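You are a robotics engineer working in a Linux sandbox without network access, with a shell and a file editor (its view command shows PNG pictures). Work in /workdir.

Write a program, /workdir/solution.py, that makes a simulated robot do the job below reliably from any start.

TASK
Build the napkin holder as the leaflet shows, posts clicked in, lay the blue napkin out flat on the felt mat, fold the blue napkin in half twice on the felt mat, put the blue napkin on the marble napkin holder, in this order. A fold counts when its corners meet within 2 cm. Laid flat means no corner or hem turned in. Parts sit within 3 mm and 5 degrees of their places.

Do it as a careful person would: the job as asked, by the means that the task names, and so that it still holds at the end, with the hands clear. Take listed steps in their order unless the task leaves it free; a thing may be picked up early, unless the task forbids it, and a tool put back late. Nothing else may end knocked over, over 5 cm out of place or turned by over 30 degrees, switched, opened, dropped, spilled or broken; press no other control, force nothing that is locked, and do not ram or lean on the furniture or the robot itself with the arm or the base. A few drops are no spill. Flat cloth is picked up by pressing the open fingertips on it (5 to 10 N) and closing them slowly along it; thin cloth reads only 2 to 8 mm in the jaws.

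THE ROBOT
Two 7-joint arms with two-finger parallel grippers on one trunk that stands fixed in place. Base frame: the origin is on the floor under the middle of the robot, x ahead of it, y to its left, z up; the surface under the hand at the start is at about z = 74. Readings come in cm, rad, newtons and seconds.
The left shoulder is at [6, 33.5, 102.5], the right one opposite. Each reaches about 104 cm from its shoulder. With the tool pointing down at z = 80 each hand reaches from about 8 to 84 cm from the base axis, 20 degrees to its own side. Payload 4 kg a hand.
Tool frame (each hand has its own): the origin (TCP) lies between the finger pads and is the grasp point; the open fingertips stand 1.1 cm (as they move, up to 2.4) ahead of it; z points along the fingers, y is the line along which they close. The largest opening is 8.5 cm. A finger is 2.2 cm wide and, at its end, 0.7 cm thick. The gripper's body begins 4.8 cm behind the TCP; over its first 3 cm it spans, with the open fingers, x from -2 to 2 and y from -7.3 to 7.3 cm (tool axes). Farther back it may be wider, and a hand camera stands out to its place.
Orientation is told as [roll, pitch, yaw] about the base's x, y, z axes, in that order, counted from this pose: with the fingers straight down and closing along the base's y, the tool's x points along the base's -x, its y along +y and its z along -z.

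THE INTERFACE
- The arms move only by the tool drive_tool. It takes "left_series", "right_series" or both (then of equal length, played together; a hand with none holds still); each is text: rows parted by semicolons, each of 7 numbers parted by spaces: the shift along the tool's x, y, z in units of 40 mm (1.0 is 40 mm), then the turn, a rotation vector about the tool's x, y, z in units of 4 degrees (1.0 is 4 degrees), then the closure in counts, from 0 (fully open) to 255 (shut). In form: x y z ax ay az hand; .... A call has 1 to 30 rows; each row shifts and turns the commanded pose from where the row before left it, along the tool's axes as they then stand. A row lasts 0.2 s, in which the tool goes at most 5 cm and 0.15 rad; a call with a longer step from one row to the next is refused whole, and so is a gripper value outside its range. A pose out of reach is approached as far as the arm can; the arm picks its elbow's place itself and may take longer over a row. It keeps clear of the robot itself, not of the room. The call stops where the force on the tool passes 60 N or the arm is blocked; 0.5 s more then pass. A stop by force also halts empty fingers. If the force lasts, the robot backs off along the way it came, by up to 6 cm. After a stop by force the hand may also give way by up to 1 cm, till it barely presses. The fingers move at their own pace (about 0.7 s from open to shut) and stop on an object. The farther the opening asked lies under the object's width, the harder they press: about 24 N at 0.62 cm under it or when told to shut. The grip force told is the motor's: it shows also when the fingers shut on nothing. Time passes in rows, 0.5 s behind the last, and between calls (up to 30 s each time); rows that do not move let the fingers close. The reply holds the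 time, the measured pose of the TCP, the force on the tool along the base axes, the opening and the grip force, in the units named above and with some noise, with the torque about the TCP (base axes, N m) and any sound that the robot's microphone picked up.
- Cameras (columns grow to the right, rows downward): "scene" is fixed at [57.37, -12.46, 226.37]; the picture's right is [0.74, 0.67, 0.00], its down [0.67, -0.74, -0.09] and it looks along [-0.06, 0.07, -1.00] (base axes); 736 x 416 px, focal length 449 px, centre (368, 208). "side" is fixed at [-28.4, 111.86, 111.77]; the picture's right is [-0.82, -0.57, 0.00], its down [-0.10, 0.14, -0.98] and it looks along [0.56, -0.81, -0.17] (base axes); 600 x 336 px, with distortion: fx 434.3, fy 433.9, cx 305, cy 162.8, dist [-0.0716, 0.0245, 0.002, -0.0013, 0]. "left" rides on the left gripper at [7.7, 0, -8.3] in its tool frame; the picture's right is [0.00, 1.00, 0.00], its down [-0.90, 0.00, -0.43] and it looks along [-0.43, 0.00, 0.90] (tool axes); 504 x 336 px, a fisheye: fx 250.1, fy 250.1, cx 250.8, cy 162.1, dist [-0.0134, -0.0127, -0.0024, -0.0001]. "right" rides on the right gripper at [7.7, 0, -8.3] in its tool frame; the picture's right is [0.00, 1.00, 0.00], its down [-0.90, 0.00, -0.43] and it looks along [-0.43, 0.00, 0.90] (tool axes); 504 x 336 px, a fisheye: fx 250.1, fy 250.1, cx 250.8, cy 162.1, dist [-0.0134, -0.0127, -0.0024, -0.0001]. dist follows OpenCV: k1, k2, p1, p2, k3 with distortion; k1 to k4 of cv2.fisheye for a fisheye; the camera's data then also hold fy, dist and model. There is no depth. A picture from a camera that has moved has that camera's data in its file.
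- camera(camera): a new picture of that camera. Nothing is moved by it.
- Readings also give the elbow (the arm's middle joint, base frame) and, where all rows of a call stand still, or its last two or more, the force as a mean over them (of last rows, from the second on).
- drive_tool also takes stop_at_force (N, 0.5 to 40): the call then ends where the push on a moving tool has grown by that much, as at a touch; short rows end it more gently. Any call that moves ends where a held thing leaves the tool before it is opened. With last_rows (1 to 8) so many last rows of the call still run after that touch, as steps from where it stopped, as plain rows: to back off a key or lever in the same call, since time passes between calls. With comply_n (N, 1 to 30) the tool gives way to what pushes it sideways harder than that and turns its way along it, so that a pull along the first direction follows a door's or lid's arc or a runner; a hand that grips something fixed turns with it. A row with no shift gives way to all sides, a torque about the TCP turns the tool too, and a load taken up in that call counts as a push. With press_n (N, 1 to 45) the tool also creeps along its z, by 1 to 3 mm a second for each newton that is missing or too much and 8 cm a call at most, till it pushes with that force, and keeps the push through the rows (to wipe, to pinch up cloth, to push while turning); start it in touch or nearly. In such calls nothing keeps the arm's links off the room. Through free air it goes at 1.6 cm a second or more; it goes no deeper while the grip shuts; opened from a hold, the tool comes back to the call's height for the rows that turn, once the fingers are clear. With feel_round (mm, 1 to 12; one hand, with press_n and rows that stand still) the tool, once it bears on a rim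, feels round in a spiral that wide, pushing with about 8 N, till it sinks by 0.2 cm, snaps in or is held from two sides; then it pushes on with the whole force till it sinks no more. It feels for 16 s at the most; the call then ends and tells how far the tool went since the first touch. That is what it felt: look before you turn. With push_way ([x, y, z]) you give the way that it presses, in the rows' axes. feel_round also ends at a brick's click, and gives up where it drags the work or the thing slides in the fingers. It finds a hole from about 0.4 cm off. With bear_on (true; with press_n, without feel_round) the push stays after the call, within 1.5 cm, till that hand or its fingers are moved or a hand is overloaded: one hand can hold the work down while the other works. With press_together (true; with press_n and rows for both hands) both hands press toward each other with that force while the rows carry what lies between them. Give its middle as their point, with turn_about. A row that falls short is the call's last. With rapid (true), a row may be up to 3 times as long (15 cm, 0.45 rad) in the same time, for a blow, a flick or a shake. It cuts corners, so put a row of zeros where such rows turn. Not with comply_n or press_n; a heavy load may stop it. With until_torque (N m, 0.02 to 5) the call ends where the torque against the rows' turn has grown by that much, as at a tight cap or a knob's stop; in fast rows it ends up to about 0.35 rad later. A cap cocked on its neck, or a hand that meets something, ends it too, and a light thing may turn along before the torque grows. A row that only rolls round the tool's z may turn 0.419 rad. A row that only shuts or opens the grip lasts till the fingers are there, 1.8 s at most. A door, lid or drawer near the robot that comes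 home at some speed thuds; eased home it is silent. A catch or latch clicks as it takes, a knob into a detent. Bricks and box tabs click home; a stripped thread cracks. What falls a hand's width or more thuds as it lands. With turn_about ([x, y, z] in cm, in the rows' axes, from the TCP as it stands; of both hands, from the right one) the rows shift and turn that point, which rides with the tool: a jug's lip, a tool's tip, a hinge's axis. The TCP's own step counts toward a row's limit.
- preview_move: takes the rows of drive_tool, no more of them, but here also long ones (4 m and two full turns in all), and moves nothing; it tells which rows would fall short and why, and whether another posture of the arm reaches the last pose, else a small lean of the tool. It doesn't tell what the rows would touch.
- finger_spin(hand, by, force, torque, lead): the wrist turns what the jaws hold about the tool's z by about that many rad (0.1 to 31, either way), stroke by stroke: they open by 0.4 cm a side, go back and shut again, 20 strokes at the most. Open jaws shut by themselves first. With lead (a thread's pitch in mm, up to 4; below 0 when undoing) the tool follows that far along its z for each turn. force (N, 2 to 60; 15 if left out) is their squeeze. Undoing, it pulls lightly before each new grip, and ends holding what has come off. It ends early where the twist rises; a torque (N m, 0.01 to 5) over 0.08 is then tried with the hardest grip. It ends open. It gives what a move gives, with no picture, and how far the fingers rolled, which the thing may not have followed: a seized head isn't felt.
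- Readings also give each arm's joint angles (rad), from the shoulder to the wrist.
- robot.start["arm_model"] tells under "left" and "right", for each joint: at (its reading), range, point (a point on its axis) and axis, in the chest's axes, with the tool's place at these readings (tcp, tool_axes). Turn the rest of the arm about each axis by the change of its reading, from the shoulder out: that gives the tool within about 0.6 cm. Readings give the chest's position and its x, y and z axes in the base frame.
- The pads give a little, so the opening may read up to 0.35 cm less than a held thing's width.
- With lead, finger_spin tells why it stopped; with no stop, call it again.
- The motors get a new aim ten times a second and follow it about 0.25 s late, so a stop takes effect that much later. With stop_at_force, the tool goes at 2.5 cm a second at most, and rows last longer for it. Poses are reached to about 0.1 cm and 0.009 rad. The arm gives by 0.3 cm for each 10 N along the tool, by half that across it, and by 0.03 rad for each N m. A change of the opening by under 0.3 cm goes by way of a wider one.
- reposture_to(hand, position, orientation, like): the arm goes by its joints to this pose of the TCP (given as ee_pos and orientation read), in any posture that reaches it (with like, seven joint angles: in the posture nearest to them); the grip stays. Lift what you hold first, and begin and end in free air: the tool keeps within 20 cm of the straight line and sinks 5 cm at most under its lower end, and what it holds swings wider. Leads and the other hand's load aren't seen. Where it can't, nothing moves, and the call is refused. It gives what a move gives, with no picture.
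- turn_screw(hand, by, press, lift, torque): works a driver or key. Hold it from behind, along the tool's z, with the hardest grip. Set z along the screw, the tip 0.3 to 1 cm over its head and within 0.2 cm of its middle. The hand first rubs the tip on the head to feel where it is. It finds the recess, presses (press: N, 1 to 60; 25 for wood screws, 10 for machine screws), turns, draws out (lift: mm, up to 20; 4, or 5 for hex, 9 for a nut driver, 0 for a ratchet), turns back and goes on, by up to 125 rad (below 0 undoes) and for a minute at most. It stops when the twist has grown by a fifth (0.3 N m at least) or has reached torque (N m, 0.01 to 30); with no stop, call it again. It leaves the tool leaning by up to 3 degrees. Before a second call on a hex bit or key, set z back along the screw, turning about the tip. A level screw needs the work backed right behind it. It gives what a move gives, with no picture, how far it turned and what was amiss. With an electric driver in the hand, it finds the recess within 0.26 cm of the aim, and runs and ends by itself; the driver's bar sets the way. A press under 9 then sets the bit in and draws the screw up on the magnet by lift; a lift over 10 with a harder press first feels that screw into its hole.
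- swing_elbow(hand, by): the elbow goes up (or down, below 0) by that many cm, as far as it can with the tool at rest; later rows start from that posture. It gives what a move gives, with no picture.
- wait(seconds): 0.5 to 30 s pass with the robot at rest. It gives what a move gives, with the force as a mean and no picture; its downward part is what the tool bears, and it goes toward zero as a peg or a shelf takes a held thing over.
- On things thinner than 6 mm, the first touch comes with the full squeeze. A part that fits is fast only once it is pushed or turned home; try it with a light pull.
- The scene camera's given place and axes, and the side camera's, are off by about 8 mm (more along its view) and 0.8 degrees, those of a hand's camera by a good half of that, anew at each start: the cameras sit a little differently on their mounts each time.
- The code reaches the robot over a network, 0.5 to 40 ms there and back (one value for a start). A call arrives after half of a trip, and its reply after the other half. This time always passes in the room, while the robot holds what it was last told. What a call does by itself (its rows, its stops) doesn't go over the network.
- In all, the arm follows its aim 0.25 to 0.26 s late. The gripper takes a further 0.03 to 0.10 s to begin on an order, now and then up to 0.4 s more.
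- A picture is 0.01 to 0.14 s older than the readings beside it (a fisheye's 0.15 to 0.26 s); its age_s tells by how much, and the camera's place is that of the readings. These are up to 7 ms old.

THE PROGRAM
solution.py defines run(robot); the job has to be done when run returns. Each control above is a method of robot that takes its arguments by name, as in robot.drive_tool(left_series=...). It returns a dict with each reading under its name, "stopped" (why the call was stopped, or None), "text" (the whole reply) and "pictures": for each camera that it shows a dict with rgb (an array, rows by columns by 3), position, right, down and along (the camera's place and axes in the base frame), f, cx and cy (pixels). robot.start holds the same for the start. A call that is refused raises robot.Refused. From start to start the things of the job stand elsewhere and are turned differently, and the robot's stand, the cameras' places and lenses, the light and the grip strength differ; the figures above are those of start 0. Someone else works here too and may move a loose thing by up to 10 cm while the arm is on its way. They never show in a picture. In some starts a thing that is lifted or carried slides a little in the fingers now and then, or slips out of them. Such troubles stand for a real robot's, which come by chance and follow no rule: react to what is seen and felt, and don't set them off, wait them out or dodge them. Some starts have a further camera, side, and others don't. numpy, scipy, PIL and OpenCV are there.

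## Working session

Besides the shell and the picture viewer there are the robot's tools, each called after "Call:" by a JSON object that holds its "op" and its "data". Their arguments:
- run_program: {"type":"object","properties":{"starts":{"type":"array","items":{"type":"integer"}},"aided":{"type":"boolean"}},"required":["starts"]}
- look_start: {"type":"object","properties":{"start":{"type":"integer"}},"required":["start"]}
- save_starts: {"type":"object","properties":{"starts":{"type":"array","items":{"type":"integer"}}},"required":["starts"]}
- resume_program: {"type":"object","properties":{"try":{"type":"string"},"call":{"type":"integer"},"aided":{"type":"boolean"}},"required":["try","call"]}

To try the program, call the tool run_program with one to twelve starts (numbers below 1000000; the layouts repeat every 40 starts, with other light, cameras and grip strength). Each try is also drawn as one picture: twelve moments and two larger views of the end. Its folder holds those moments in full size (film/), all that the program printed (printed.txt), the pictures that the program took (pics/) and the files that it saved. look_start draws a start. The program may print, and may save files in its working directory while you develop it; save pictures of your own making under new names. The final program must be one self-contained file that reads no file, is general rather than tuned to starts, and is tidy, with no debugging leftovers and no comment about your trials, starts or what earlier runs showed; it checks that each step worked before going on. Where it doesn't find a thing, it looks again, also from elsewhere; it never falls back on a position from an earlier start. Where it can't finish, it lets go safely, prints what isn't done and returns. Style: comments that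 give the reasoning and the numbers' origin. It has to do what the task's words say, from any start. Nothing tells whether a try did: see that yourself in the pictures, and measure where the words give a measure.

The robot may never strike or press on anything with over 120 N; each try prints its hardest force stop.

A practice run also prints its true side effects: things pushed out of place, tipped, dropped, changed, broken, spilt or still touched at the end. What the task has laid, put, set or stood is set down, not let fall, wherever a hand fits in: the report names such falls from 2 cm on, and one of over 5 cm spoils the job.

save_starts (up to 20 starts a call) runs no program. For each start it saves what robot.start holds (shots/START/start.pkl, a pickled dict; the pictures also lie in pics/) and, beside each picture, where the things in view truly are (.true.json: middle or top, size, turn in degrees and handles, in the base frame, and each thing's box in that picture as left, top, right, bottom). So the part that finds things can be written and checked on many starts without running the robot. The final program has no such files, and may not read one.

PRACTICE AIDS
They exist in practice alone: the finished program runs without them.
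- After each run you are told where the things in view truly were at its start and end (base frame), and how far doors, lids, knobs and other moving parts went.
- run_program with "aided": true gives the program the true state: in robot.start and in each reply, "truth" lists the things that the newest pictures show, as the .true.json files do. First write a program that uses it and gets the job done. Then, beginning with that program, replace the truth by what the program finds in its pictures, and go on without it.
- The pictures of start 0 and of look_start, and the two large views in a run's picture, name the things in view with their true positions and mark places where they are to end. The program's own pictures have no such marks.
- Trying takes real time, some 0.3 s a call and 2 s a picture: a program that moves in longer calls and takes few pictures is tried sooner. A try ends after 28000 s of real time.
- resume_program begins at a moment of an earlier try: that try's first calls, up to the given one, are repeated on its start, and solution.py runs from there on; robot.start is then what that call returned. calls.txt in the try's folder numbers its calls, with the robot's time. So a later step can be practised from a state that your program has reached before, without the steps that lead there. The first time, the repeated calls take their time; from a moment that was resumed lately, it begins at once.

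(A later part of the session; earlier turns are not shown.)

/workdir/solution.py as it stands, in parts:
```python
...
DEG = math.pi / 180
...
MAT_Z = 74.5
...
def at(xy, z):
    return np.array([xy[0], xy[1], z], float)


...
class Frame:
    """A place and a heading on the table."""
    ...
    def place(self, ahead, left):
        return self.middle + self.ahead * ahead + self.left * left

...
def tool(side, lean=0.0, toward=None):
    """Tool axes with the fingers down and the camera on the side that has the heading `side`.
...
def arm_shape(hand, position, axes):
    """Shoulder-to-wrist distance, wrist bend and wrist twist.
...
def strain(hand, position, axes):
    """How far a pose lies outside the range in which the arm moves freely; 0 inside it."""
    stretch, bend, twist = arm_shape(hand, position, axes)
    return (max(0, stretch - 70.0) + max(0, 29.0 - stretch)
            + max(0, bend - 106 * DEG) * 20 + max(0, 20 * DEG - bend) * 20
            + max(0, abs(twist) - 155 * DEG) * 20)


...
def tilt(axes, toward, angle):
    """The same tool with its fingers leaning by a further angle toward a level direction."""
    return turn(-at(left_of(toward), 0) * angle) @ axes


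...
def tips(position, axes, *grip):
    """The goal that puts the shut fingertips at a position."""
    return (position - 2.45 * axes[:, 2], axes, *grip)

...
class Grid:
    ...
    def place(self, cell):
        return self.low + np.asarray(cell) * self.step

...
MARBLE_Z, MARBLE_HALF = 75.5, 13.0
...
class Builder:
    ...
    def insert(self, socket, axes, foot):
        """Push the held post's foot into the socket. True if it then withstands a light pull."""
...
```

```bash
cd /workdir && cat src/40_work* src/50_holder*
```

```text
# ---------------------------------------------------------------------------------------------
# Looking
# ---------------------------------------------------------------------------------------------

SIDE = {"left": 1, "right": -1}
PARKED = {"left": np.array([38.0, 44.0, 106.0]), "right": np.array([30.0, -34.0, 104.0])}
SWIVEL = {"left": 0.0, "right": 0.25}  # the third joint with the elbow up; the right one keeps off the wall
SIGHT = unit([-0.27, 0.0, 0.96])  # in the tool's axes: the middle of what the fingers leave free


class Bench:
    """The arms and their cameras, and what is known of the table."""

    def __init__(self, robot):
        self.robot, self.arms = robot, Arms(robot)
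        self.mount = {hand: np.zeros(6) for hand in HANDS}
        self.balance = {hand: np.ones(3) for hand in HANDS}
        self.mat = self.holder = None

    def look(self, hand):
        """A picture with the arm at rest; it is up to 0.26 s old and the arm as much behind its aim."""
        self.arms.wait(0.5)
        note('LOOK', sys._getframe(1).f_code.co_name.replace('look_at', sys._getframe(2).f_code.co_name), self.robot.n + 1)  # DEV
        picture = self.robot.camera(camera=hand)["pictures"][hand]
        return View(picture, self.arms.pose(hand), self.arms.opening(hand), self.mount[hand], self.balance[hand])

    def trouble(self, hand, position, axes):
        """The arm's strain, plus how far its wrist would come into the strip before the wall."""
        wrist = position - HAND_LENGTH * axes[:, 2]
        limit = self.mat.middle[1] - 46 if self.mat else -40
        return strain(hand, position, axes) + 3 * max(0, limit - wrist[1])

    def look_at(self, hand, point, z, side, lean=0.0, grip=None):
        """Look at a point with the TCP at the height z, leaning more where the arm's range asks for it."""
        poses = []
        for away, extra in itertools.product((0, 15, 30), (0, 10, -10, 20, -20, 30)):
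            axes = tilt(tool(side, lean + extra * DEG), way(outward(hand, point)), away * DEG)
            camera, sight = axes @ CAMERA_IN_TOOL, axes @ SIGHT
            poses.append((at(point - camera - sight * (point[2] - z - camera[2]) / sight[2], z), axes))
        self.arms.go(hand, *min(poses, key=lambda pose: self.trouble(hand, *pose)), grip)
        return self.look(hand)

    def above(self, hand, z):
        """The place over the hand at a height, drawn toward the shoulder where the arm is too short for it."""
        position, axes = self.arms.aim[hand]
        short = max(0.0, arm_shape(hand, at(position, z), axes)[0] - 71)
        return at(position[:2] - way(outward(hand, position)) * short * 1.2, z)

    def rise(self, hand, z):
        if self.arms.aim[hand][0][2] < z - 0.1:
            self.arms.go(hand, self.above(hand, z), speed=15)

    def park(self, hand):
        """Take a hand out of the way. Moves near the shoulder let the elbow wander, so it is set up again."""
        self.rise(hand, 92)
        self.arms.straighten(hand, SWIVEL[hand], 0.5)
        self.arms.go(hand, PARKED[hand], tool(0), 0)

    def get_ready(self):
        """Bring both arms into the elbow-up posture that the moves are planned for."""
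        arms = self.arms
        homes = {"left": np.array([45.0, 24.0, 106.0]), "right": np.array([45.0, -14.0, 106.0])}
        arms.move({hand: (home, turn(UP * (outward(hand, home) - outward(hand, arms.position(hand))))
                          @ arms.pose(hand)[1], 0) for hand, home in homes.items()})
        arms.move({hand: (home, tool(0, 20 * DEG)) for hand, home in homes.items()})
        for hand in HANDS:
            arms.straighten(hand, SWIVEL[hand])
        self.park("left")

    def survey(self):
        """Find the mat, true the right camera on it, and find the mat again and the marble base."""
        for x, y, z in ((54, -5, 114), (60, -15, 112), (48, 5, 112), (54, -5, 100)):
            view = self.look_at("right", at((x, y), MAT_Z), z, 0, 10 * DEG)
            self.mat = find_mat(view.rebalanced(felt_balance([view], (x, y))))
            if self.mat:
                break
        else:
            raise Failed("the felt mat was not found")
        self.true_camera("right")
        view = self.look_at("right", at(self.mat.place(3, 0), MAT_Z), 117, self.mat.yaw, 20 * DEG)
        self.mat = find_mat(view) or self.mat
        note('MAT', self.mat.middle, self.mat.yaw / DEG, truth('felt mat', 'top'))  # DEV
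        self.find_base()

    def true_camera(self, hand):
        for shift in ((0, 0), (-5, 4), (-5, -4)):
            middle = at(self.mat.place(*shift), MAT_Z)
            views = [self.look_at(hand, middle, z, -SIDE[hand] * side * DEG, lean * DEG)
                     for side, z, lean in ((-60, 96, 0), (0, 86, 20), (70, 86, 0), (140, 92, 10))]
            self.balance[hand] = felt_balance(views, middle)
            self.mount[hand], misfit = calibrate([view.rebalanced(self.balance[hand]) for view in views], middle)
            note('CAL', hand, self.mount[hand][:3], self.mount[hand][3:] / DEG, misfit * 100)  # DEV
            self.robot.keep[hand] = (self.mount[hand], self.balance[hand])  # DEV
            if misfit < 0.04:
                return

    def find_base(self):
        """Look for the marble base where it was last seen, then beside the mat.

        Once the rails are on, they hide the sockets and show the place themselves.
        """
        places = [self.holder.middle] if self.holder else []
        places += [self.mat.place(0, -33), self.mat.place(-8, -40), self.mat.place(6, -25), self.mat.place(0, 0)]
        self.rise("right", 92)
        for place in places:
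            view = self.look_at("right", at(place, MARBLE_Z), 104, 0, 10 * DEG, 0)
            holder = find_railed_holder(view, place) or find_holder(view)
            if holder:
                self.holder = holder
                note('HOLDER', holder.middle, holder.yaw / DEG, truth('marble napkin holder', 'top'))  # DEV
                return
        raise Failed("the marble base was not found")

    def floor(self, xy):
        """The height of what a thing at this place lies on."""
        if np.all(np.abs(self.holder.local(xy)) < MARBLE_HALF):
            return MARBLE_Z
        return MAT_Z if np.all(np.abs(self.mat.local(xy)) < MAT_HALF) else TABLE_Z


# ---------------------------------------------------------------------------------------------
# Building the holder, with the right hand
# ---------------------------------------------------------------------------------------------

# Each socket (ahead, left), the camera's side for a look at it, and its side while the post goes in.
# In this order the camera never comes down on a seated post; the wall and the leaflet stay clear.
SOCKETS = (((-1, -1), -55 * DEG, 60 * DEG), ((-1, 1), 60 * DEG, 60 * DEG),
           ((1, 1), 125 * DEG, 125 * DEG), ((1, -1), 35 * DEG, 125 * DEG))
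POST_LEAN = -15 * DEG  # lets the camera see the post's foot past the fingertips
RAIL_GRIP_OFF = 3.2  # so far from its middle, the far eye is in the camera's view
HAND = "right"


class Builder:
    def __init__(self, bench):
        self.bench, self.arms = bench, bench.arms
        self.seated, self.railed, self.stray = [], [], False

    def build(self):
        for corner, look_side, side in SOCKETS:
            for _ in range(6):
                if self.set_post(np.array(corner), look_side, side):
                    break
            else:
                raise Failed("a post is not clicked in")
        for side in (-1, 1):
            for _ in range(6):
                if self.set_rail(side) and self.rail_shows(side):
                    self.railed.append(side)
                    break
                self.clear_posts()
            else:
                raise Failed("a rail is not on its posts")

    def holds(self, least):
        return least < self.arms.opening(HAND) < least + 1.1

    def touch_down(self, position, axes, floor):
        """Sink with open fingers till they touch, and back off a little; False if they land too high."""
        arms = self.arms
        ahead = -2.45 * axes[2, 2] + 1.1 * abs(axes[2, 0])  # from the TCP down to the fingers' lowest corner
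        arms.settle(HAND, at(position, floor + ahead + 2.0), axes)
        arms.shift(HAND, -UP * 2.6, speed=2.5, stop_at_force=3)
        height = arms.position(HAND)[2] - ahead - floor
        arms.shift(HAND, UP * 0.12)
        return height < 0.5

    def release(self, rise_to=90):
        self.arms.go(HAND, grip=grip_for(3.0), rest=1)
        self.bench.rise(HAND, rise_to)

    def set_down(self, position, axes):
        """Lower what the hand holds at a pose till it bears, and let go."""
        self.arms.go(HAND, position, axes, speed=12)
        self.arms.shift(HAND, -UP * 6, speed=2.5, stop_at_force=2.5)
        if abs(axes[2, 1]) > 0.2:  # room for the lower finger to open
            self.arms.shift(HAND, UP * 1.2 * abs(axes[2, 1]))
        self.release()

    # Posts

    def two_views(self, point, z):
        bench = self.bench
        bench.rise(HAND, 90)
        return [bench.look_at(HAND, point + at(bench.holder.left * y, 0), z, bench.holder.yaw, 10 * DEG, 0)
                for y in (6, -1)]

    def take_from_block(self):
        """Take the leftmost post out of the block."""
        holder = self.bench.holder
        for ahead, left, z in ((19, 0, 95), (17, 8, 102)):
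            block = at(holder.place(ahead, left), 81)
            posts = [xy for xy in find_standing_posts(self.two_views(block, z), block[:2], 22, POST_IN_BLOCK_Z)
                     if np.abs(holder.local(xy)).max() > MARBLE_HALF + 1]
            note('POSTS', np.array(posts), truth('brass post'))  # DEV
            for xy in sorted(posts, key=lambda xy: -holder.local(xy)[1]):
                held = self.take_standing(xy, POST_IN_BLOCK_Z, 125 * DEG)
                if held:
                    return held
        self.stray = True
        return None

    def take_standing(self, xy, z, side):
        """Lift a post that stands with its middle at the height z. Returns how it lies in the hand."""
        bench, arms = self.bench, self.arms
        axes = tool(bench.holder.yaw + side, POST_LEAN)
        arms.go(HAND, at(xy, 90), axes, grip_for(3.0))
        arms.go(HAND, at(xy, z + 7.2))
        close = find_standing_posts([bench.look(HAND)], xy, 2.0, z)
        note('CLOSE', np.array(close), truth('brass post', near=xy))  # DEV
        if close:
            arms.settle(HAND, at(close[0], z + 6.7), axes)
            if arms.shift(HAND, -UP * 6.25, speed=8):
                middle = axes.T @ (at(close[0], z) - arms.position(HAND))
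                arms.go(HAND, grip=255, rest=1)
                if self.holds(0.9) and arms.go(HAND, at(close[0], 81.8), speed=2.5, stop_at_force=12):
                    return middle * (1, 0, 1), axes.T @ UP
        self.release()
        return None

    def take_stray(self, side):
        """Search the table for a post that has slipped out of the hand, and take it up."""
        bench, holder = self.bench, self.bench.holder
        for ahead, left in ((0, 0), (-9, -4), (14, 0), (-4, 22), (10, 28)):
            place = holder.place(ahead, left)
            views = self.two_views(at(place, MARBLE_Z), 100)
            lying = [(score, post, z) for z in (MARBLE_Z, TABLE_Z, MAT_Z)
                     for score, post in find_lying_posts(views, place, 24, z) if bench.floor(post.middle) == z]
            note('LYING', [(round(s, 2), p.middle.round(1).tolist(), round(p.yaw / DEG), z) for s, p, z in lying], truth('brass post'))  # DEV
            if lying:
                return self.take_lying(*max(lying, key=lambda found: found[0])[1:])
            for z in (MARBLE_Z, TABLE_Z):
                for xy in find_standing_posts(views, place, 24, z + POST_HALF):
                    known = any(norm(holder.local(xy) - np.array(corner) * SOCKET_OFF) < 2 for corner in self.seated)
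                    if bench.floor(xy) == z and not known and (z == MARBLE_Z or holder.local(xy)[0] < MARBLE_HALF):
                        return self.take_standing(xy, z + POST_HALF, side), POST_LEAN
        self.stray = False
        return None, 0.0

    def take_lying(self, post, floor):
        """Lay a post on the marble with its head to the left, and take it again with the hand leaning by
        45 degrees. Half a turn of the wrist then stands it upright."""
        bench, arms, holder = self.bench, self.arms, self.bench.holder
        for lean in (0.0, 45 * DEG):
            sides = [post.yaw + math.pi] if lean else [post.yaw, post.yaw + math.pi]
            side = min(sides, key=lambda side: strain(HAND, at(post.middle, 78), tool(side)) + abs(wrap(side - 1)))
            view = bench.look_at(HAND, at(post.middle, floor), 87, side, lean * 0.7, grip_for(3.0))
            close = find_lying_posts([view], post.middle, 3.0, floor)
            note('CLOSE', [(round(s, 2), p.middle.round(2).tolist(), round(p.yaw / DEG)) for s, p in close], truth('brass post', near=post.middle), truth('brass post', 'yaw'))  # DEV
            if not close:
                return None, 0.0
            post = max(close, key=lambda found: found[0])[1]
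            if lean and abs(wrap(post.yaw + math.pi - side)) > 1:
                return None, 0.0
            axes = tool(side + wrap(post.yaw - side, math.pi), lean)
            landed = self.touch_down(at(post.place(1.0 if lean else 0, 0), 0) - 2.4 * axes[:, 2], axes, floor)
            held = axes.T @ (at(post.middle, floor + 0.7) - arms.position(HAND)) * (1, 0, 1), axes.T @ at(post.ahead, 0)
            if landed:
                arms.go(HAND, grip=255, rest=1)
            if not (landed and self.holds(0.9)):
                self.release()
                return None, 0.0
            bench.rise(HAND, 82 if floor == MARBLE_Z else 87)
            if not lean:
                axes = turn(UP * wrap(holder.yaw + math.pi / 2 - post.yaw)) @ axes
                post, floor = Frame(holder.middle, holder.yaw + math.pi / 2), MARBLE_Z
                arms.go(HAND, at(post.middle, arms.aim[HAND][0][2]), speed=12)
                self.set_down(at(post.middle, 80), axes)
        arms.go(HAND, at(holder.middle, 86), speed=10)
        arms.go(HAND, axes=tool(holder.yaw + math.pi / 2, -45 * DEG))
        return held, -45 * DEG

    def set_post(self, corner, look_side, side):
        """Fetch a post and click it into the socket at this corner."""
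        bench, arms = self.bench, self.arms
        held, lean = self.take_stray(side) if self.stray else (self.take_from_block(), POST_LEAN)
        if held is None:
            return False
        self.stray = True  # until it is in its socket
        if lean != POST_LEAN:
            look_side = side = math.pi / 2
        ahead, left = bench.holder.local(arms.position(HAND))
        if ahead > MARBLE_HALF:  # pass between the far sockets
            arms.go(HAND, at(bench.holder.place(SOCKET_OFF, np.clip(left, -5, 5)), 81.8), speed=15)
        for height in (1.6, 4.0, 4.0):
            holder = bench.holder
            axes = tool(holder.yaw + look_side, lean)
            # The sockets are 5 cm from the table's edges, so the look is taken from well inside them.
            foot = held[0] - held[1] * POST_HALF
            beside = holder.place(*corner * ((5.0, 5.0) if lean == POST_LEAN else (4.0, 9.0)))
            arms.go(HAND, at(beside, SOCKET_Z + height) - axes @ foot, axes, speed=15)
            view = bench.look(HAND)
            if not self.holds(0.9):
                self.release()
                return False
            held = find_in_hand(view, post_shape, *held, np.arange(-4.4, 1.3, 0.4)) or held
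            note('HELD', arms.position(HAND) + arms.pose(HAND)[1] @ held[0], arms.pose(HAND)[1] @ held[1], truth('brass post', near=arms.position(HAND)))  # DEV
            socket = find_socket(view, holder.place(*corner * SOCKET_OFF), 2.0)
            note('SOCKET', socket, holder.place(*corner * SOCKET_OFF))  # DEV
            if socket is None:
                if height > 2:
                    bench.find_base()
                continue
            axes, foot = tool(holder.yaw + side, lean), held[0] - held[1] * POST_HALF
            axes = turn(np.cross(axes @ held[1], UP)) @ axes
            clicked = arms.go(HAND, at(beside, SOCKET_Z + 1.2) - axes @ foot, axes) and self.insert(socket, axes, foot)
            note('INSERT', clicked, truth('brass post', near=socket))  # DEV
            if clicked:
                self.release()
                self.seated.append(corner)
                self.stray = False
                return True
            if not self.holds(0.9):
                self.release()
                return False
            arms.shift(HAND, UP * 2.8, speed=5)
        self.set_down(at(bench.holder.middle, MARBLE_Z + 2.5) - axes @ (held[0] - held[1] * POST_HALF), axes)
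        return False

    def insert(self, socket, axes, foot):
        """Push the held post's foot into the socket. True if it then withstands a light pull."""
        arms = self.arms
        down = [float(v) for v in axes.T @ -UP]

        def depth():
            return SOCKET_Z - (arms.position(HAND) + axes @ foot)[2]

        if not (arms.settle(HAND, at(socket, SOCKET_Z + 0.8) - axes @ foot, axes, speed=7) and self.holds(0.9)):
            return False
        arms.shift(HAND, -UP * 2.6, speed=2, stop_at_force=6)
        snapped = arms.heard("snap")
        note('depth', depth(), snapped)  # DEV
        if not snapped and depth() < 0.55:  # the pin is 1.05 cm long: it stands on the rim
            arms.go(HAND, rest=2, press_n=12, feel_round=4, push_way=down)
            snapped = arms.heard("snap")
            note('felt', depth(), snapped)  # DEV
        if not snapped and self.holds(0.9):
            arms.shift(HAND, -UP * 1.2, speed=1.5, stop_at_force=15)
            note('pushed', depth(), arms.heard("snap"))  # DEV
        arms.go(HAND, arms.position(HAND) + UP * 0.05)
        return self.holds(0.9) and not arms.shift(HAND, UP * 0.7, speed=0.7, stop_at_force=3) and self.holds(0.9)

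    # Rails

    def seated_posts(self, side):
        """Where the near and the far post on this side stand, seen from close by."""
        bench = self.bench
        for z in (90, 94, 90):
            places = [bench.holder.place(ahead * SOCKET_OFF, side * SOCKET_OFF) for ahead in (-1, 1)]
            found = [find_seated_post(bench.look_at(HAND, at(xy, 82), z, bench.holder.yaw), xy, 2.0) for xy in places]
            note('HEADS', found[0], found[1], [truth('brass post', near=xy) for xy in places])  # DEV
            if all(xy is not None for xy in found) and abs(norm(found[1] - found[0]) - 2 * SOCKET_OFF) < 0.5:
                return found
            bench.find_base()
        raise Failed("a post is missing from its socket")

    def take_rail(self):
        """Pick up a loose rail. Returns how it lies in the hand, and the hand's lean."""
        bench, arms = self.bench, self.arms
        rails = []
        for frame, ahead, left in ((bench.mat, 0, -3), (bench.holder, 0, 5), (bench.mat, 8, 8), (bench.mat, -8, -10)):
            place = frame.place(ahead, left)
            view = bench.look_at(HAND, at(place, MAT_Z), 108, frame.yaw, 10 * DEG, 0)
            rails = [rail for rail in find_rails(view, place, 32, bench.floor(place) + 0.5)
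                     if not self.is_seated(view, rail)]
            if rails:
                break
        note('RAILS', np.array([r.middle for r in rails]), truth('brass rail'))  # DEV
        for rail in sorted(rails, key=lambda rail: norm(rail.middle - bench.holder.middle)):
            floor = bench.floor(rail.middle)
            side, lean = min(((wrap(rail.yaw, math.pi) + half, lean * DEG) for lean in (0, 10, 20, 30)
                              for half in (0, math.pi)),
                             key=lambda o: strain(HAND, at(rail.middle + way(o[0]) * RAIL_GRIP_OFF, 78), tool(*o)))
            arms.go(HAND, at(rail.middle + way(side) * (RAIL_GRIP_OFF - 14 * math.sin(lean)), 89), tool(side, lean),
                    grip_for(3.0))
            close = find_rails(bench.look(HAND), rail.middle, 3.0, floor + 0.5)
            note('CLOSE', np.array([r.middle for r in close]), truth('brass rail', near=rail.middle))  # DEV
            if not close:
                continue
            side += wrap(close[0].yaw - side, math.pi)
            axes = tool(side, lean)
            if self.touch_down(at(close[0].middle + way(side) * RAIL_GRIP_OFF, 0) - 2 * axes[:, 2], axes, floor):
                middle = axes.T @ (at(close[0].middle, floor + 0.5) - arms.position(HAND))
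                arms.go(HAND, grip=255, rest=1)
                if self.holds(0.5):
                    return (middle * (1, 0, 1), axes.T @ at(way(side), 0)), lean
            self.release()
            break
        return None, 0.0

    def is_seated(self, view, rail):
        """Whether what looks like a lying rail is one on the posts, seen against the table."""
        raised = view.on_plane(view.project(at(rail.middle, MAT_Z + 0.5)), RAIL_SEATED_Z)
        ahead, left = self.bench.holder.local(raised)
        return abs(ahead) < 5 and abs(abs(left) - SOCKET_OFF) < 1.2 and abs(wrap(rail.yaw - self.bench.holder.yaw, math.pi)) < 0.1

    def lay_aside(self, roll=0.0):
        """Put the held rail on the mat. One that stands on edge topples flat from a roll of over 30 degrees."""
        arms, mat = self.arms, self.bench.mat
        view = self.bench.look_at(HAND, at(mat.middle, MAT_Z), 102, mat.yaw, 10 * DEG)
        others = [mat.local(rail.middle)[1] for rail in find_rails(view, mat.middle, 26, MAT_Z + 0.5)]
        xy = mat.place(0, max((-12, -4, 4, 12), key=lambda left: min([abs(left - y) for y in others] + [12])))
        axes = tilt(tool(mat.yaw), mat.left, roll)
        arms.go(HAND, at(xy, 88), axes)
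        self.set_down(at(xy, 81), axes)

    def set_rail(self, side):
        """Fetch a rail and lay its eyes over the pins of the two posts on this side."""
        bench, arms = self.bench, self.arms
        near, far = self.seated_posts(side)
        held, lean = self.take_rail()
        if held is None:
            return False
        arms.go(HAND, at(arms.aim[HAND][0], 85) - UP * (arms.aim[HAND][1] @ held[0])[2], speed=12)
        if arms.opening(HAND) > 0.92:  # the bar is 0.8 cm wide and 1 cm high
            self.lay_aside(40 * DEG)
            return False
        along = unit(far - near)
        axes = tool(heading(along), lean)
        beside = (near + far) / 2 - left_of(along) * side * 3.5
        for nudge in ((0, 0), (0.25, 0), (-0.25, 0), (0, 0.25), (0, -0.25)):
            if not (self.holds(0.5) and arms.go(HAND, at(beside, 85) - axes @ held[0], axes, speed=15)):
                break
            view = bench.look(HAND)
            held = self.holds(0.5) and find_in_hand(view, rail_shape, *held, np.arange(-2.4, 2.5, 0.4))
            note('HELD', held and (arms.position(HAND) + arms.pose(HAND)[1] @ held[0]), held and held[1], truth('brass rail', near=arms.position(HAND)))  # DEV
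            again = find_seated_post(view, far, 2.0)
            note('FAR', again, far)  # DEV
            if not held or again is None or norm(again - far) > 0.7:  # the base has been moved
                break
            middle = Frame((near + far) / 2, heading(along)).place(*nudge)
            axes = turn(np.cross(axes @ held[1], at(along, 0))) @ axes
            if not (arms.go(HAND, at(middle, 85) - axes @ held[0], axes, speed=10)
                    and arms.settle(HAND, at(middle, RAIL_SEATED_Z + 2.1) - axes @ held[0], axes)):
                break
            arms.shift(HAND, -UP * 2.8, speed=2, stop_at_force=8)
            height = (arms.position(HAND) + axes @ held[0])[2] - RAIL_SEATED_Z
            note('ON', height, truth('brass rail', near=middle))  # DEV
            if abs(height) < 0.35 and self.holds(0.5):
                self.release(92)
                return True
            arms.shift(HAND, UP * (2.9 - height), speed=5)
        if self.holds(0.5):
            self.lay_aside()
        else:
            self.release(92)
        return False

    def sits(self, middle, along):
        """The side over whose posts a rail at this place lies, or 0. Whether it is down on them is felt, not seen."""
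        holder = self.bench.holder
        ahead, left = holder.local(middle)
        over = (math.hypot(ahead, abs(left) - SOCKET_OFF) < 1.5 and abs(middle[2] - RAIL_SEATED_Z) < 1.2
                and norm(np.cross(along, at(holder.ahead, 0))) < 8 * DEG)
        return int(np.sign(left)) if over else 0

    def rails_over_base(self):
        holder = self.bench.holder
        views = [self.bench.look_at(HAND, at(holder.place(0, left), 80), 102, holder.yaw + side * DEG, 10 * DEG, 0)
                 for left, side in ((0, 0), (4, 80))]
        rails = find_leaning_rails(views, holder.middle, 22)
        note('OVER', [(np.round(m, 2).tolist(), np.round(a, 2).tolist()) for m, a in rails], truth('brass rail'))  # DEV
        return rails

    def rail_shows(self, side):
        return any(self.sits(*rail) == side for rail in self.rails_over_base())

    def clear_posts(self):
        """Take away a rail that has fallen on the posts or leans on one."""
        arms = self.arms
        self.bench.find_base()
        for middle, along in self.rails_over_base():
            if self.sits(middle, along) not in self.railed and middle[2] > MARBLE_Z + 1.2:
                axes = tool(wrap(heading(along), math.pi))
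                arms.go(HAND, at(middle, 92), axes, grip_for(3.5))
                arms.go(HAND, middle + UP * 4.5, speed=10)
                if arms.go(HAND, middle + UP * 1.4, speed=2.5, stop_at_force=4):
                    arms.go(HAND, grip=255, rest=1)
                if self.holds(0.5) and arms.go(HAND, at(middle, middle[2] + 4.5), speed=2.5, stop_at_force=8):
                    self.bench.rise(HAND, 92)
                    self.lay_aside()
                else:
                    self.release(92)
```

```bash
cd /workdir && cat dev/B.sh dev/R.sh dev/m2.py dev/spy.py dev/n.sh dev/ap.py dev/ov.py; cat src/37_outline*
```

```text
#!/bin/bash
cd /workdir; cat src/[1-8]*.py dev/spy.py dev/$1.py > solution.py; python -c "import solution"
#!/bin/bash
# R.sh RUN MAIN: build for resuming RUN (restores calibration, mat and holder)
cd /workdir; python - "$1" <<'P' > tmp/keep.py
import sys,pickle,re,glob,numpy as np,os
d='runs/'+sys.argv[1]; s=d.split('start')[-1]
k=pickle.load(open(d+'/pics.pkl','rb'))[-1]['keep']
L=open(d+'/log.txt').read()
def fr(n):
    m=re.findall(r'## %s (\[.*?\]) (\S+)'%n,L)[-1]; return 'Frame(%s,%s*DEG)'%m
print('def restore(robot):\n    b=Bench(robot); b.mat=%s; b.holder=%s'%(fr('MAT'),fr('HOLDER')))
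print("    note('MAT',b.mat.middle,b.mat.yaw/DEG); note('HOLDER',b.holder.middle,b.holder.yaw/DEG)")
for h in k: print('    b.mount[%r],b.balance[%r]=robot.keep[%r]=np.array(%s),np.array(%s)'%(h,h,h,k[h][0].tolist(),np.array(k[h][1],float).tolist()))
print('    return b')
P
cat src/[1-8]*.py dev/spy.py tmp/keep.py dev/$2.py > solution.py; python -c "import solution"

LIMIT=950; DETAIL=1
def main(robot): real_run(robot); note('END',robot.n)

# ---- development only ----
import time, pickle, json, sys
real_run=run; LIMIT=1e9
class TimeUp(BaseException): pass
class Spy:
    def __init__(s, robot):
        s.r=robot; s.start=robot.start; s.Refused=robot.Refused; s.f=open('log.txt','w'); s.n=0; s.pics=[]; s.keep={}; s.truth=robot.start.get('truth'); s.t0=time.time(); s.state=robot.start
        global SPY; SPY=s
    def note(s,*a):
        s.f.write('## '+' '.join(str(np.round(x,2).tolist()) if isinstance(x,np.ndarray) else ('%.2f'%x if isinstance(x,float) else str(x)) for x in a)+'\n'); s.f.flush()
    def __getattr__(s, name):
        fn=getattr(s.r,name)
        def call(**kw):
            t=time.time(); s.n+=1
            try: r=fn(**kw)
            except s.Refused as e:
                s.note('REFUSED',name,e); raise
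            if 'truth' in r: s.truth=r['truth']
            if name=='camera':
                p=dict(r['pictures'][kw['camera']]); p.pop('rgb')
                s.pics.append(dict(n=s.n,cam=kw['camera'],pic=p,state={k:v for k,v in s.state.items() if k not in('pictures','text','truth','arm_model')},truth=r.get('truth'),keep=dict(s.keep),rgb=cv2.imencode('.png',r['pictures'][kw['camera']]['rgb'])[1]))
                nap=[t for t in r.get('truth',[]) if t['name']=='blue napkin']
                s.f.write('%d pic#%d %s %s\n'%(s.n,len(s.pics)-1,kw['camera'],(nap[0]['own_corners'],nap[0]['lies_open']) if nap else ''))
            elif 'clock' in r:
                s.state=r
                hs=[h for h in HANDS if h+'_series' in kw or kw.get('hand')==h] or HANDS
                o={k:v for k,v in kw.items() if 'series' not in k and k not in('hand','position','orientation','like')}
                extra=[l for l in r['text'].split('\n') if not l.startswith(('clock','left_','right_','chest','left joints','right joints'))]
                s.f.write('%d %.1f (%.0f) %s %s'%(s.n,r['clock'],time.time()-s.t0,name[:5],o or ''))
                for h in hs:
                    q=r[h+'_joint angles']
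                    s.f.write(' | %s %s %s F%s o%.2f/%.0f e%.0f,%.0f q%.1f,%.1f,%.1f,%.1f'%(h[0].upper(),r[h+'_ee_pos'],np.round(np.degrees(r[h+'_orientation']),1).tolist(),r[h+'_ft_force'],r[h+'_opening'],r[h+'_grasp_force'],r[h+'_elbow'][1],r[h+'_elbow'][2],q[2],q[4],q[5],q[6]))
                s.f.write(' '+' / '.join(extra).replace('the force on the tool changed by as much as was asked','FORCE').split('; the commanded')[0][:170]+'\n')
            s.f.flush()
            if r.get('clock',0)>LIMIT: raise TimeUp()
            return r
        return call
    def things(s,name): return [t for t in s.truth if t['name']==name]
    def done(s):
        pickle.dump(s.pics,open('pics.pkl','wb'))
def note(*a): SPY.note(*a)
def run(robot):
    s=Spy(robot)
    try: main(s)
    except TimeUp: s.note('TIMEUP'); print('time up')
    except Exception:
        import traceback; s.note(traceback.format_exc()); print(traceback.format_exc()[-600:])
    finally: s.done()

def truth(name,key='centre',near=None):
    T=[t[key] for t in (SPY.truth or []) if t['name']==name]
    if near is not None and T: T=min(T,key=lambda c:norm(np.array(c[:2])-near[:2]))
    return 'T%s'%T

def napkin():
    T=[t for t in (SPY.truth or []) if t['name']=='blue napkin']
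    return 'T%s %s'%(np.round(T[0]['own_corners'],1).tolist(),T[0]['lies_open']) if T else 'T-'

def _nap():
    T=[t for t in (SPY.truth or []) if t['name']=='blue napkin']
    return np.array(T[0]['own_corners']) if T else None
def corner_off(xy):
    C=_nap()
    return 'T-' if C is None else 'off%s'%np.sort(np.linalg.norm(C[:,:2]-xy[:2],axis=1))[:2].round(1).tolist()
def fold_gaps():
    C=_nap()
    if C is None: return 'T-'
    return 'gaps%s'%sorted(round(norm(a-b),1) for a,b in itertools.combinations(C,2))
DETAIL=0
def gaps_now(pics=0):
    if not DETAIL: return ''
    if pics:
        for h in HANDS: SPY.camera(camera=h)
    SPY.camera(camera='scene')
    return napkin()+' '+fold_gaps()
#!/bin/bash
# n.sh RUNPREFIX [grep] [width]: the notes of runs
cd /workdir; for d in runs/$1*; do echo "== $d"; grep -E "^## |leant|blocked|out of reach|left the tool|pop|thud|Error|Failed" $d/log.txt | grep -v -e LOOK | sed -E 's/^([0-9]+ [0-9.]+).*q[-0-9.,]+/\1/; s/^## //' | grep -E "${2:-.}" | cut -c1-${3:-120}; done
import sys
exec(open('dev/tp.py').read())
allpics('runs/'+sys.argv[1],cols=int(sys.argv[2]) if len(sys.argv)>2 else 3,scale=float(sys.argv[3]) if len(sys.argv)>3 else 1.0)
import sys; sys.path.insert(0,'/workdir/dev')
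from ld import *
run=sys.argv[1]; ims=[]; N=int(sys.argv[3]) if len(sys.argv)>3 else 9
for s in sys.argv[2].split(','):
    P=[p for p in tagged('runs/%s_start%s'%(run,s)) if p['tag'] in('overview','put_on_holder')]
    for p in P:
        im=cv2.resize(p['rgb'][:265,40:440],None,fx=.54,fy=.54,interpolation=cv2.INTER_AREA); cv2.putText(im,'%s:%d'%(s,p['n']),(4,14),0,0.45,(255,255,0),1); ims.append(im)
    while len(ims)%N: ims.append(ims[-1]*0)
mont(ims,'tmp/a.png',N)

# ---------------------------------------------------------------------------------------------
# Finding the napkin
# ---------------------------------------------------------------------------------------------

EDGE = 36.6  # the napkin's edge, measured lying flat
Corner = namedtuple("Corner", "xy inward angle")


class Outline:
    """The napkin's outline as seen from straight above."""

    def __init__(self, grid, mask, unseen):
        self.grid, self.mask = grid, mask
        self.cells = grid.place(np.argwhere(mask))
        self.middle = self.cells.mean(0)
        self.share = len(self.cells) * grid.step ** 2 / EDGE ** 2  # of the flat napkin's area
        rim = max(cv2.findContours(mask.astype(np.uint8), cv2.RETR_EXTERNAL, cv2.CHAIN_APPROX_NONE)[0], key=len)
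        rim = ndimage.gaussian_filter1d(grid.place(rim[:, 0, ::-1]), 1.5, axis=0, mode="wrap")
        run = np.r_[0, np.cumsum(np.linalg.norm(np.diff(rim, axis=0), axis=1))]
        self.rim = np.stack([np.interp(np.arange(0, run[-1], 0.1), run, rim[:, k]) for k in (0, 1)], axis=1)
        self.cut = self.rim[grid.sample(ndimage.binary_dilation(unseen, iterations=3), self.rim) > 0.5]

    def covers(self, xy):
        return self.grid.sample(self.mask, np.atleast_2d(xy)) > 0.5

    @cached_property
    def corners(self):
        """Where the rim turns outward sharply, judged over 4 cm to either side."""
        before, after = (np.roll(self.rim, k, axis=0) - self.rim for k in (40, -40))
        before, after = (v / np.maximum(np.linalg.norm(v, axis=1, keepdims=True), 1e-9) for v in (before, after))
        angle = np.arccos(np.clip((before * after).sum(1), -1, 1))
        inward = before + after
        inward /= np.maximum(np.linalg.norm(inward, axis=1, keepdims=True), 1e-9)
        angle[~self.covers(self.rim + inward * 1.2)] = math.pi
        sharpest = (angle == ndimage.minimum_filter1d(angle, 61, mode="wrap")) & (angle < 135 * DEG)
        return [Corner(self.rim[k], inward[k], angle[k]) for k in np.flatnonzero(sharpest)]

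    @cached_property
    def box(self):
        """The smallest rectangle round the outline, turned less than 45 degrees from the base's axes."""
        middle, _, degrees = cv2.minAreaRect(self.rim.astype(np.float32))
        return Frame(middle, wrap(degrees * DEG, math.pi / 2))

    @cached_property
    def size(self):
        return np.ptp(self.box.local(self.rim), axis=0)

    def end(self, ahead, left):
        """The point of the rim that reaches farthest into one corner of that rectangle."""
        return self.rim[np.argmax(self.box.local(self.rim) @ (ahead, left))]

    @cached_property
    def ends(self):
        return np.array([self.end(*signs) for signs in ((1, 1), (-1, 1), (-1, -1), (1, -1))])

    def nearest(self, xy):
        return self.rim[np.argmin(np.linalg.norm(self.rim - xy, axis=1))]

    @cached_property
    def dent(self):
        """How far the rim strays from straight lines between its four ends."""
        inside = [(self.rim - a) @ left_of(unit(b - a)) for a, b in zip(self.ends, np.roll(self.ends, -1, axis=0))]
        return float(np.abs(np.min(inside, axis=0)).max())

    def tip(self, direction):
        """The corner that stands out farthest in a direction."""
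        end = self.rim[np.argmax(self.rim @ direction)]
        near = [corner for corner in self.corners if norm(corner.xy - end) < 3]
        if near:
            return min(near, key=lambda corner: norm(corner.xy - end))
        return Corner(end, unit(self.cells[np.linalg.norm(self.cells - end, axis=1) < 5].mean(0) - end), 150 * DEG)


def find_napkin(views, near, half, z):
    """The outline of the largest blue patch on the level z, or None."""
    grid = Grid(near, half, 0.15 if np.max(half) > 15 else 0.08)
    flats = [view.flatten(view.blue, grid, z) for view in views]
    least = np.min([np.where(known, flat, 9) for flat, known in flats], axis=0)
    blue = grid.blur(np.where(least > 8, 0, np.clip(least, 0, 1)), 0.12) > 0.5
    labels, count = ndimage.label(ndimage.binary_opening(blue, iterations=1))
    if count == 0:
        return None
    mask = ndimage.binary_fill_holes(labels == 1 + np.argmax(np.bincount(labels.ravel())[1:]))
    return Outline(grid, mask, least > 8) if mask.sum() * grid.step ** 2 > 6 else None
```

```bash
cd /workdir && dev/B.sh m2 && cat > tmp/reach.py <<'E'
import sys; sys.path.insert(0,'/workdir')
from solution import *
for mx in (47.8,52.8,57.8,62.8):
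  for my in (-13,-8,-3,2):
    mat=Frame((mx,my)); holder=Frame(mat.place(-4.3,-37)); yaw=0
    crease=max(60-mx,1.5); aside=1.3
    start=at(mat.place(crease-9+0.5,aside+5.5),74.9)
    lifted = [(start + at(mat.left * left, up), tool(yaw)) for left, up in ((1, 3.5), (2, 8.5))]
    lifted += [(at(mat.place(-3, 3), MAT_Z + 15), tool(yaw)), (at(holder.place(0, 24), 100), tool(holder.yaw))]
    axes = tool(holder.yaw + math.pi / 2)
    def over(ahead, z, lean=0.0, left=0.7):
        return at(holder.place(ahead, left), z), tilt(axes, -holder.ahead, lean * DEG)
    W=lifted+[over(-22, 100, 25), over(-22, 86.5, 25),over(-13, 86.5, 10), over(-8, 86), over(-2, 82), over(3.8, MARBLE_Z + 1)]
    out=[]
    for p,a in W:
        s=arm_shape('right',*tips(p,a)); out.append('%d/%d/%d%s'%(s[0],s[1]/DEG,s[2]/DEG,'*' if strain('right',*tips(p,a))>0 else ''))
    print(mx,my,' '.join(out))
E
python tmp/reach.py
```

```text
47.8 -13 54/49/-31 55/56/-32 49/57/-31 49/70/-11 43/86/115 36/60/109 38/51/113 37/42/118 40/38/113 44/35/110
47.8 -8 57/53/-36 58/60/-37 52/59/-36 50/71/-18 42/87/107 34/59/103 36/50/106 35/41/110 39/37/106 43/33/104
47.8 -3 60/57/-40 61/64/-40 55/62/-40 51/72/-25 41/87/99 33/59/97 35/50/99 34/40/101 38/36/99 42/32/97
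47.8 2 63/62/-43 65/70/-44 58/66/-44 53/73/-30 40/88/91 32/59/91 34/50/91 34/40/91 37/35/91 41/32/91
52.8 -13 54/49/-31 55/56/-32 53/60/-28 53/73/-10 47/88/112 40/63/107 42/55/110 41/45/114 45/43/111 49/41/108
52.8 -8 57/53/-36 58/60/-37 56/63/-33 54/73/-16 45/88/105 39/63/102 40/54/104 39/44/107 43/41/104 48/39/103
52.8 -3 60/57/-40 61/64/-40 58/66/-37 55/74/-22 44/88/98 37/62/96 39/53/98 38/43/99 42/40/98 47/38/97
52.8 2 63/62/-43 65/70/-44 61/70/-41 57/76/-27 44/89/91 37/62/90 39/53/91 38/42/91 42/40/91 46/37/90
57.8 -13 54/49/-31 55/56/-32 57/65/-25 57/76/-8 50/90/110 45/68/106 46/58/108 45/48/111 49/47/109 54/47/107
57.8 -8 57/53/-36 58/60/-37 60/68/-30 58/77/-14 49/90/103 43/67/101 45/57/103 44/47/105 48/46/103 52/45/101
57.8 -3 60/57/-40 61/64/-40 62/71/-34 59/78/-20 48/90/97 42/67/96 44/57/97 43/46/98 47/45/97 52/44/96
57.8 2 63/62/-43 65/70/-44 65/76/-38 60/80/-25 48/90/91 42/66/90 43/57/90 42/46/91 47/45/91 51/43/90
62.8 -13 58/54/-29 59/61/-30 62/71/-23 61/80/-8 54/94/108 49/73/105 50/63/107 50/53/109 54/53/107 58/53/105
62.8 -8 60/58/-33 62/65/-34 64/74/-27 62/81/-13 53/93/102 48/72/100 49/62/101 48/51/103 53/51/102 57/52/100
62.8 -3 63/62/-37 65/70/-38 66/78/-31 63/83/-18 52/93/96 47/71/95 48/61/96 47/50/97 52/50/96 57/51/95
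62.8 2 66/68/-41 68/76/-41 69/84/-35 64/85/-23 52/93/90 46/71/90 48/61/90 47/50/91 52/50/90 56/50/90
```

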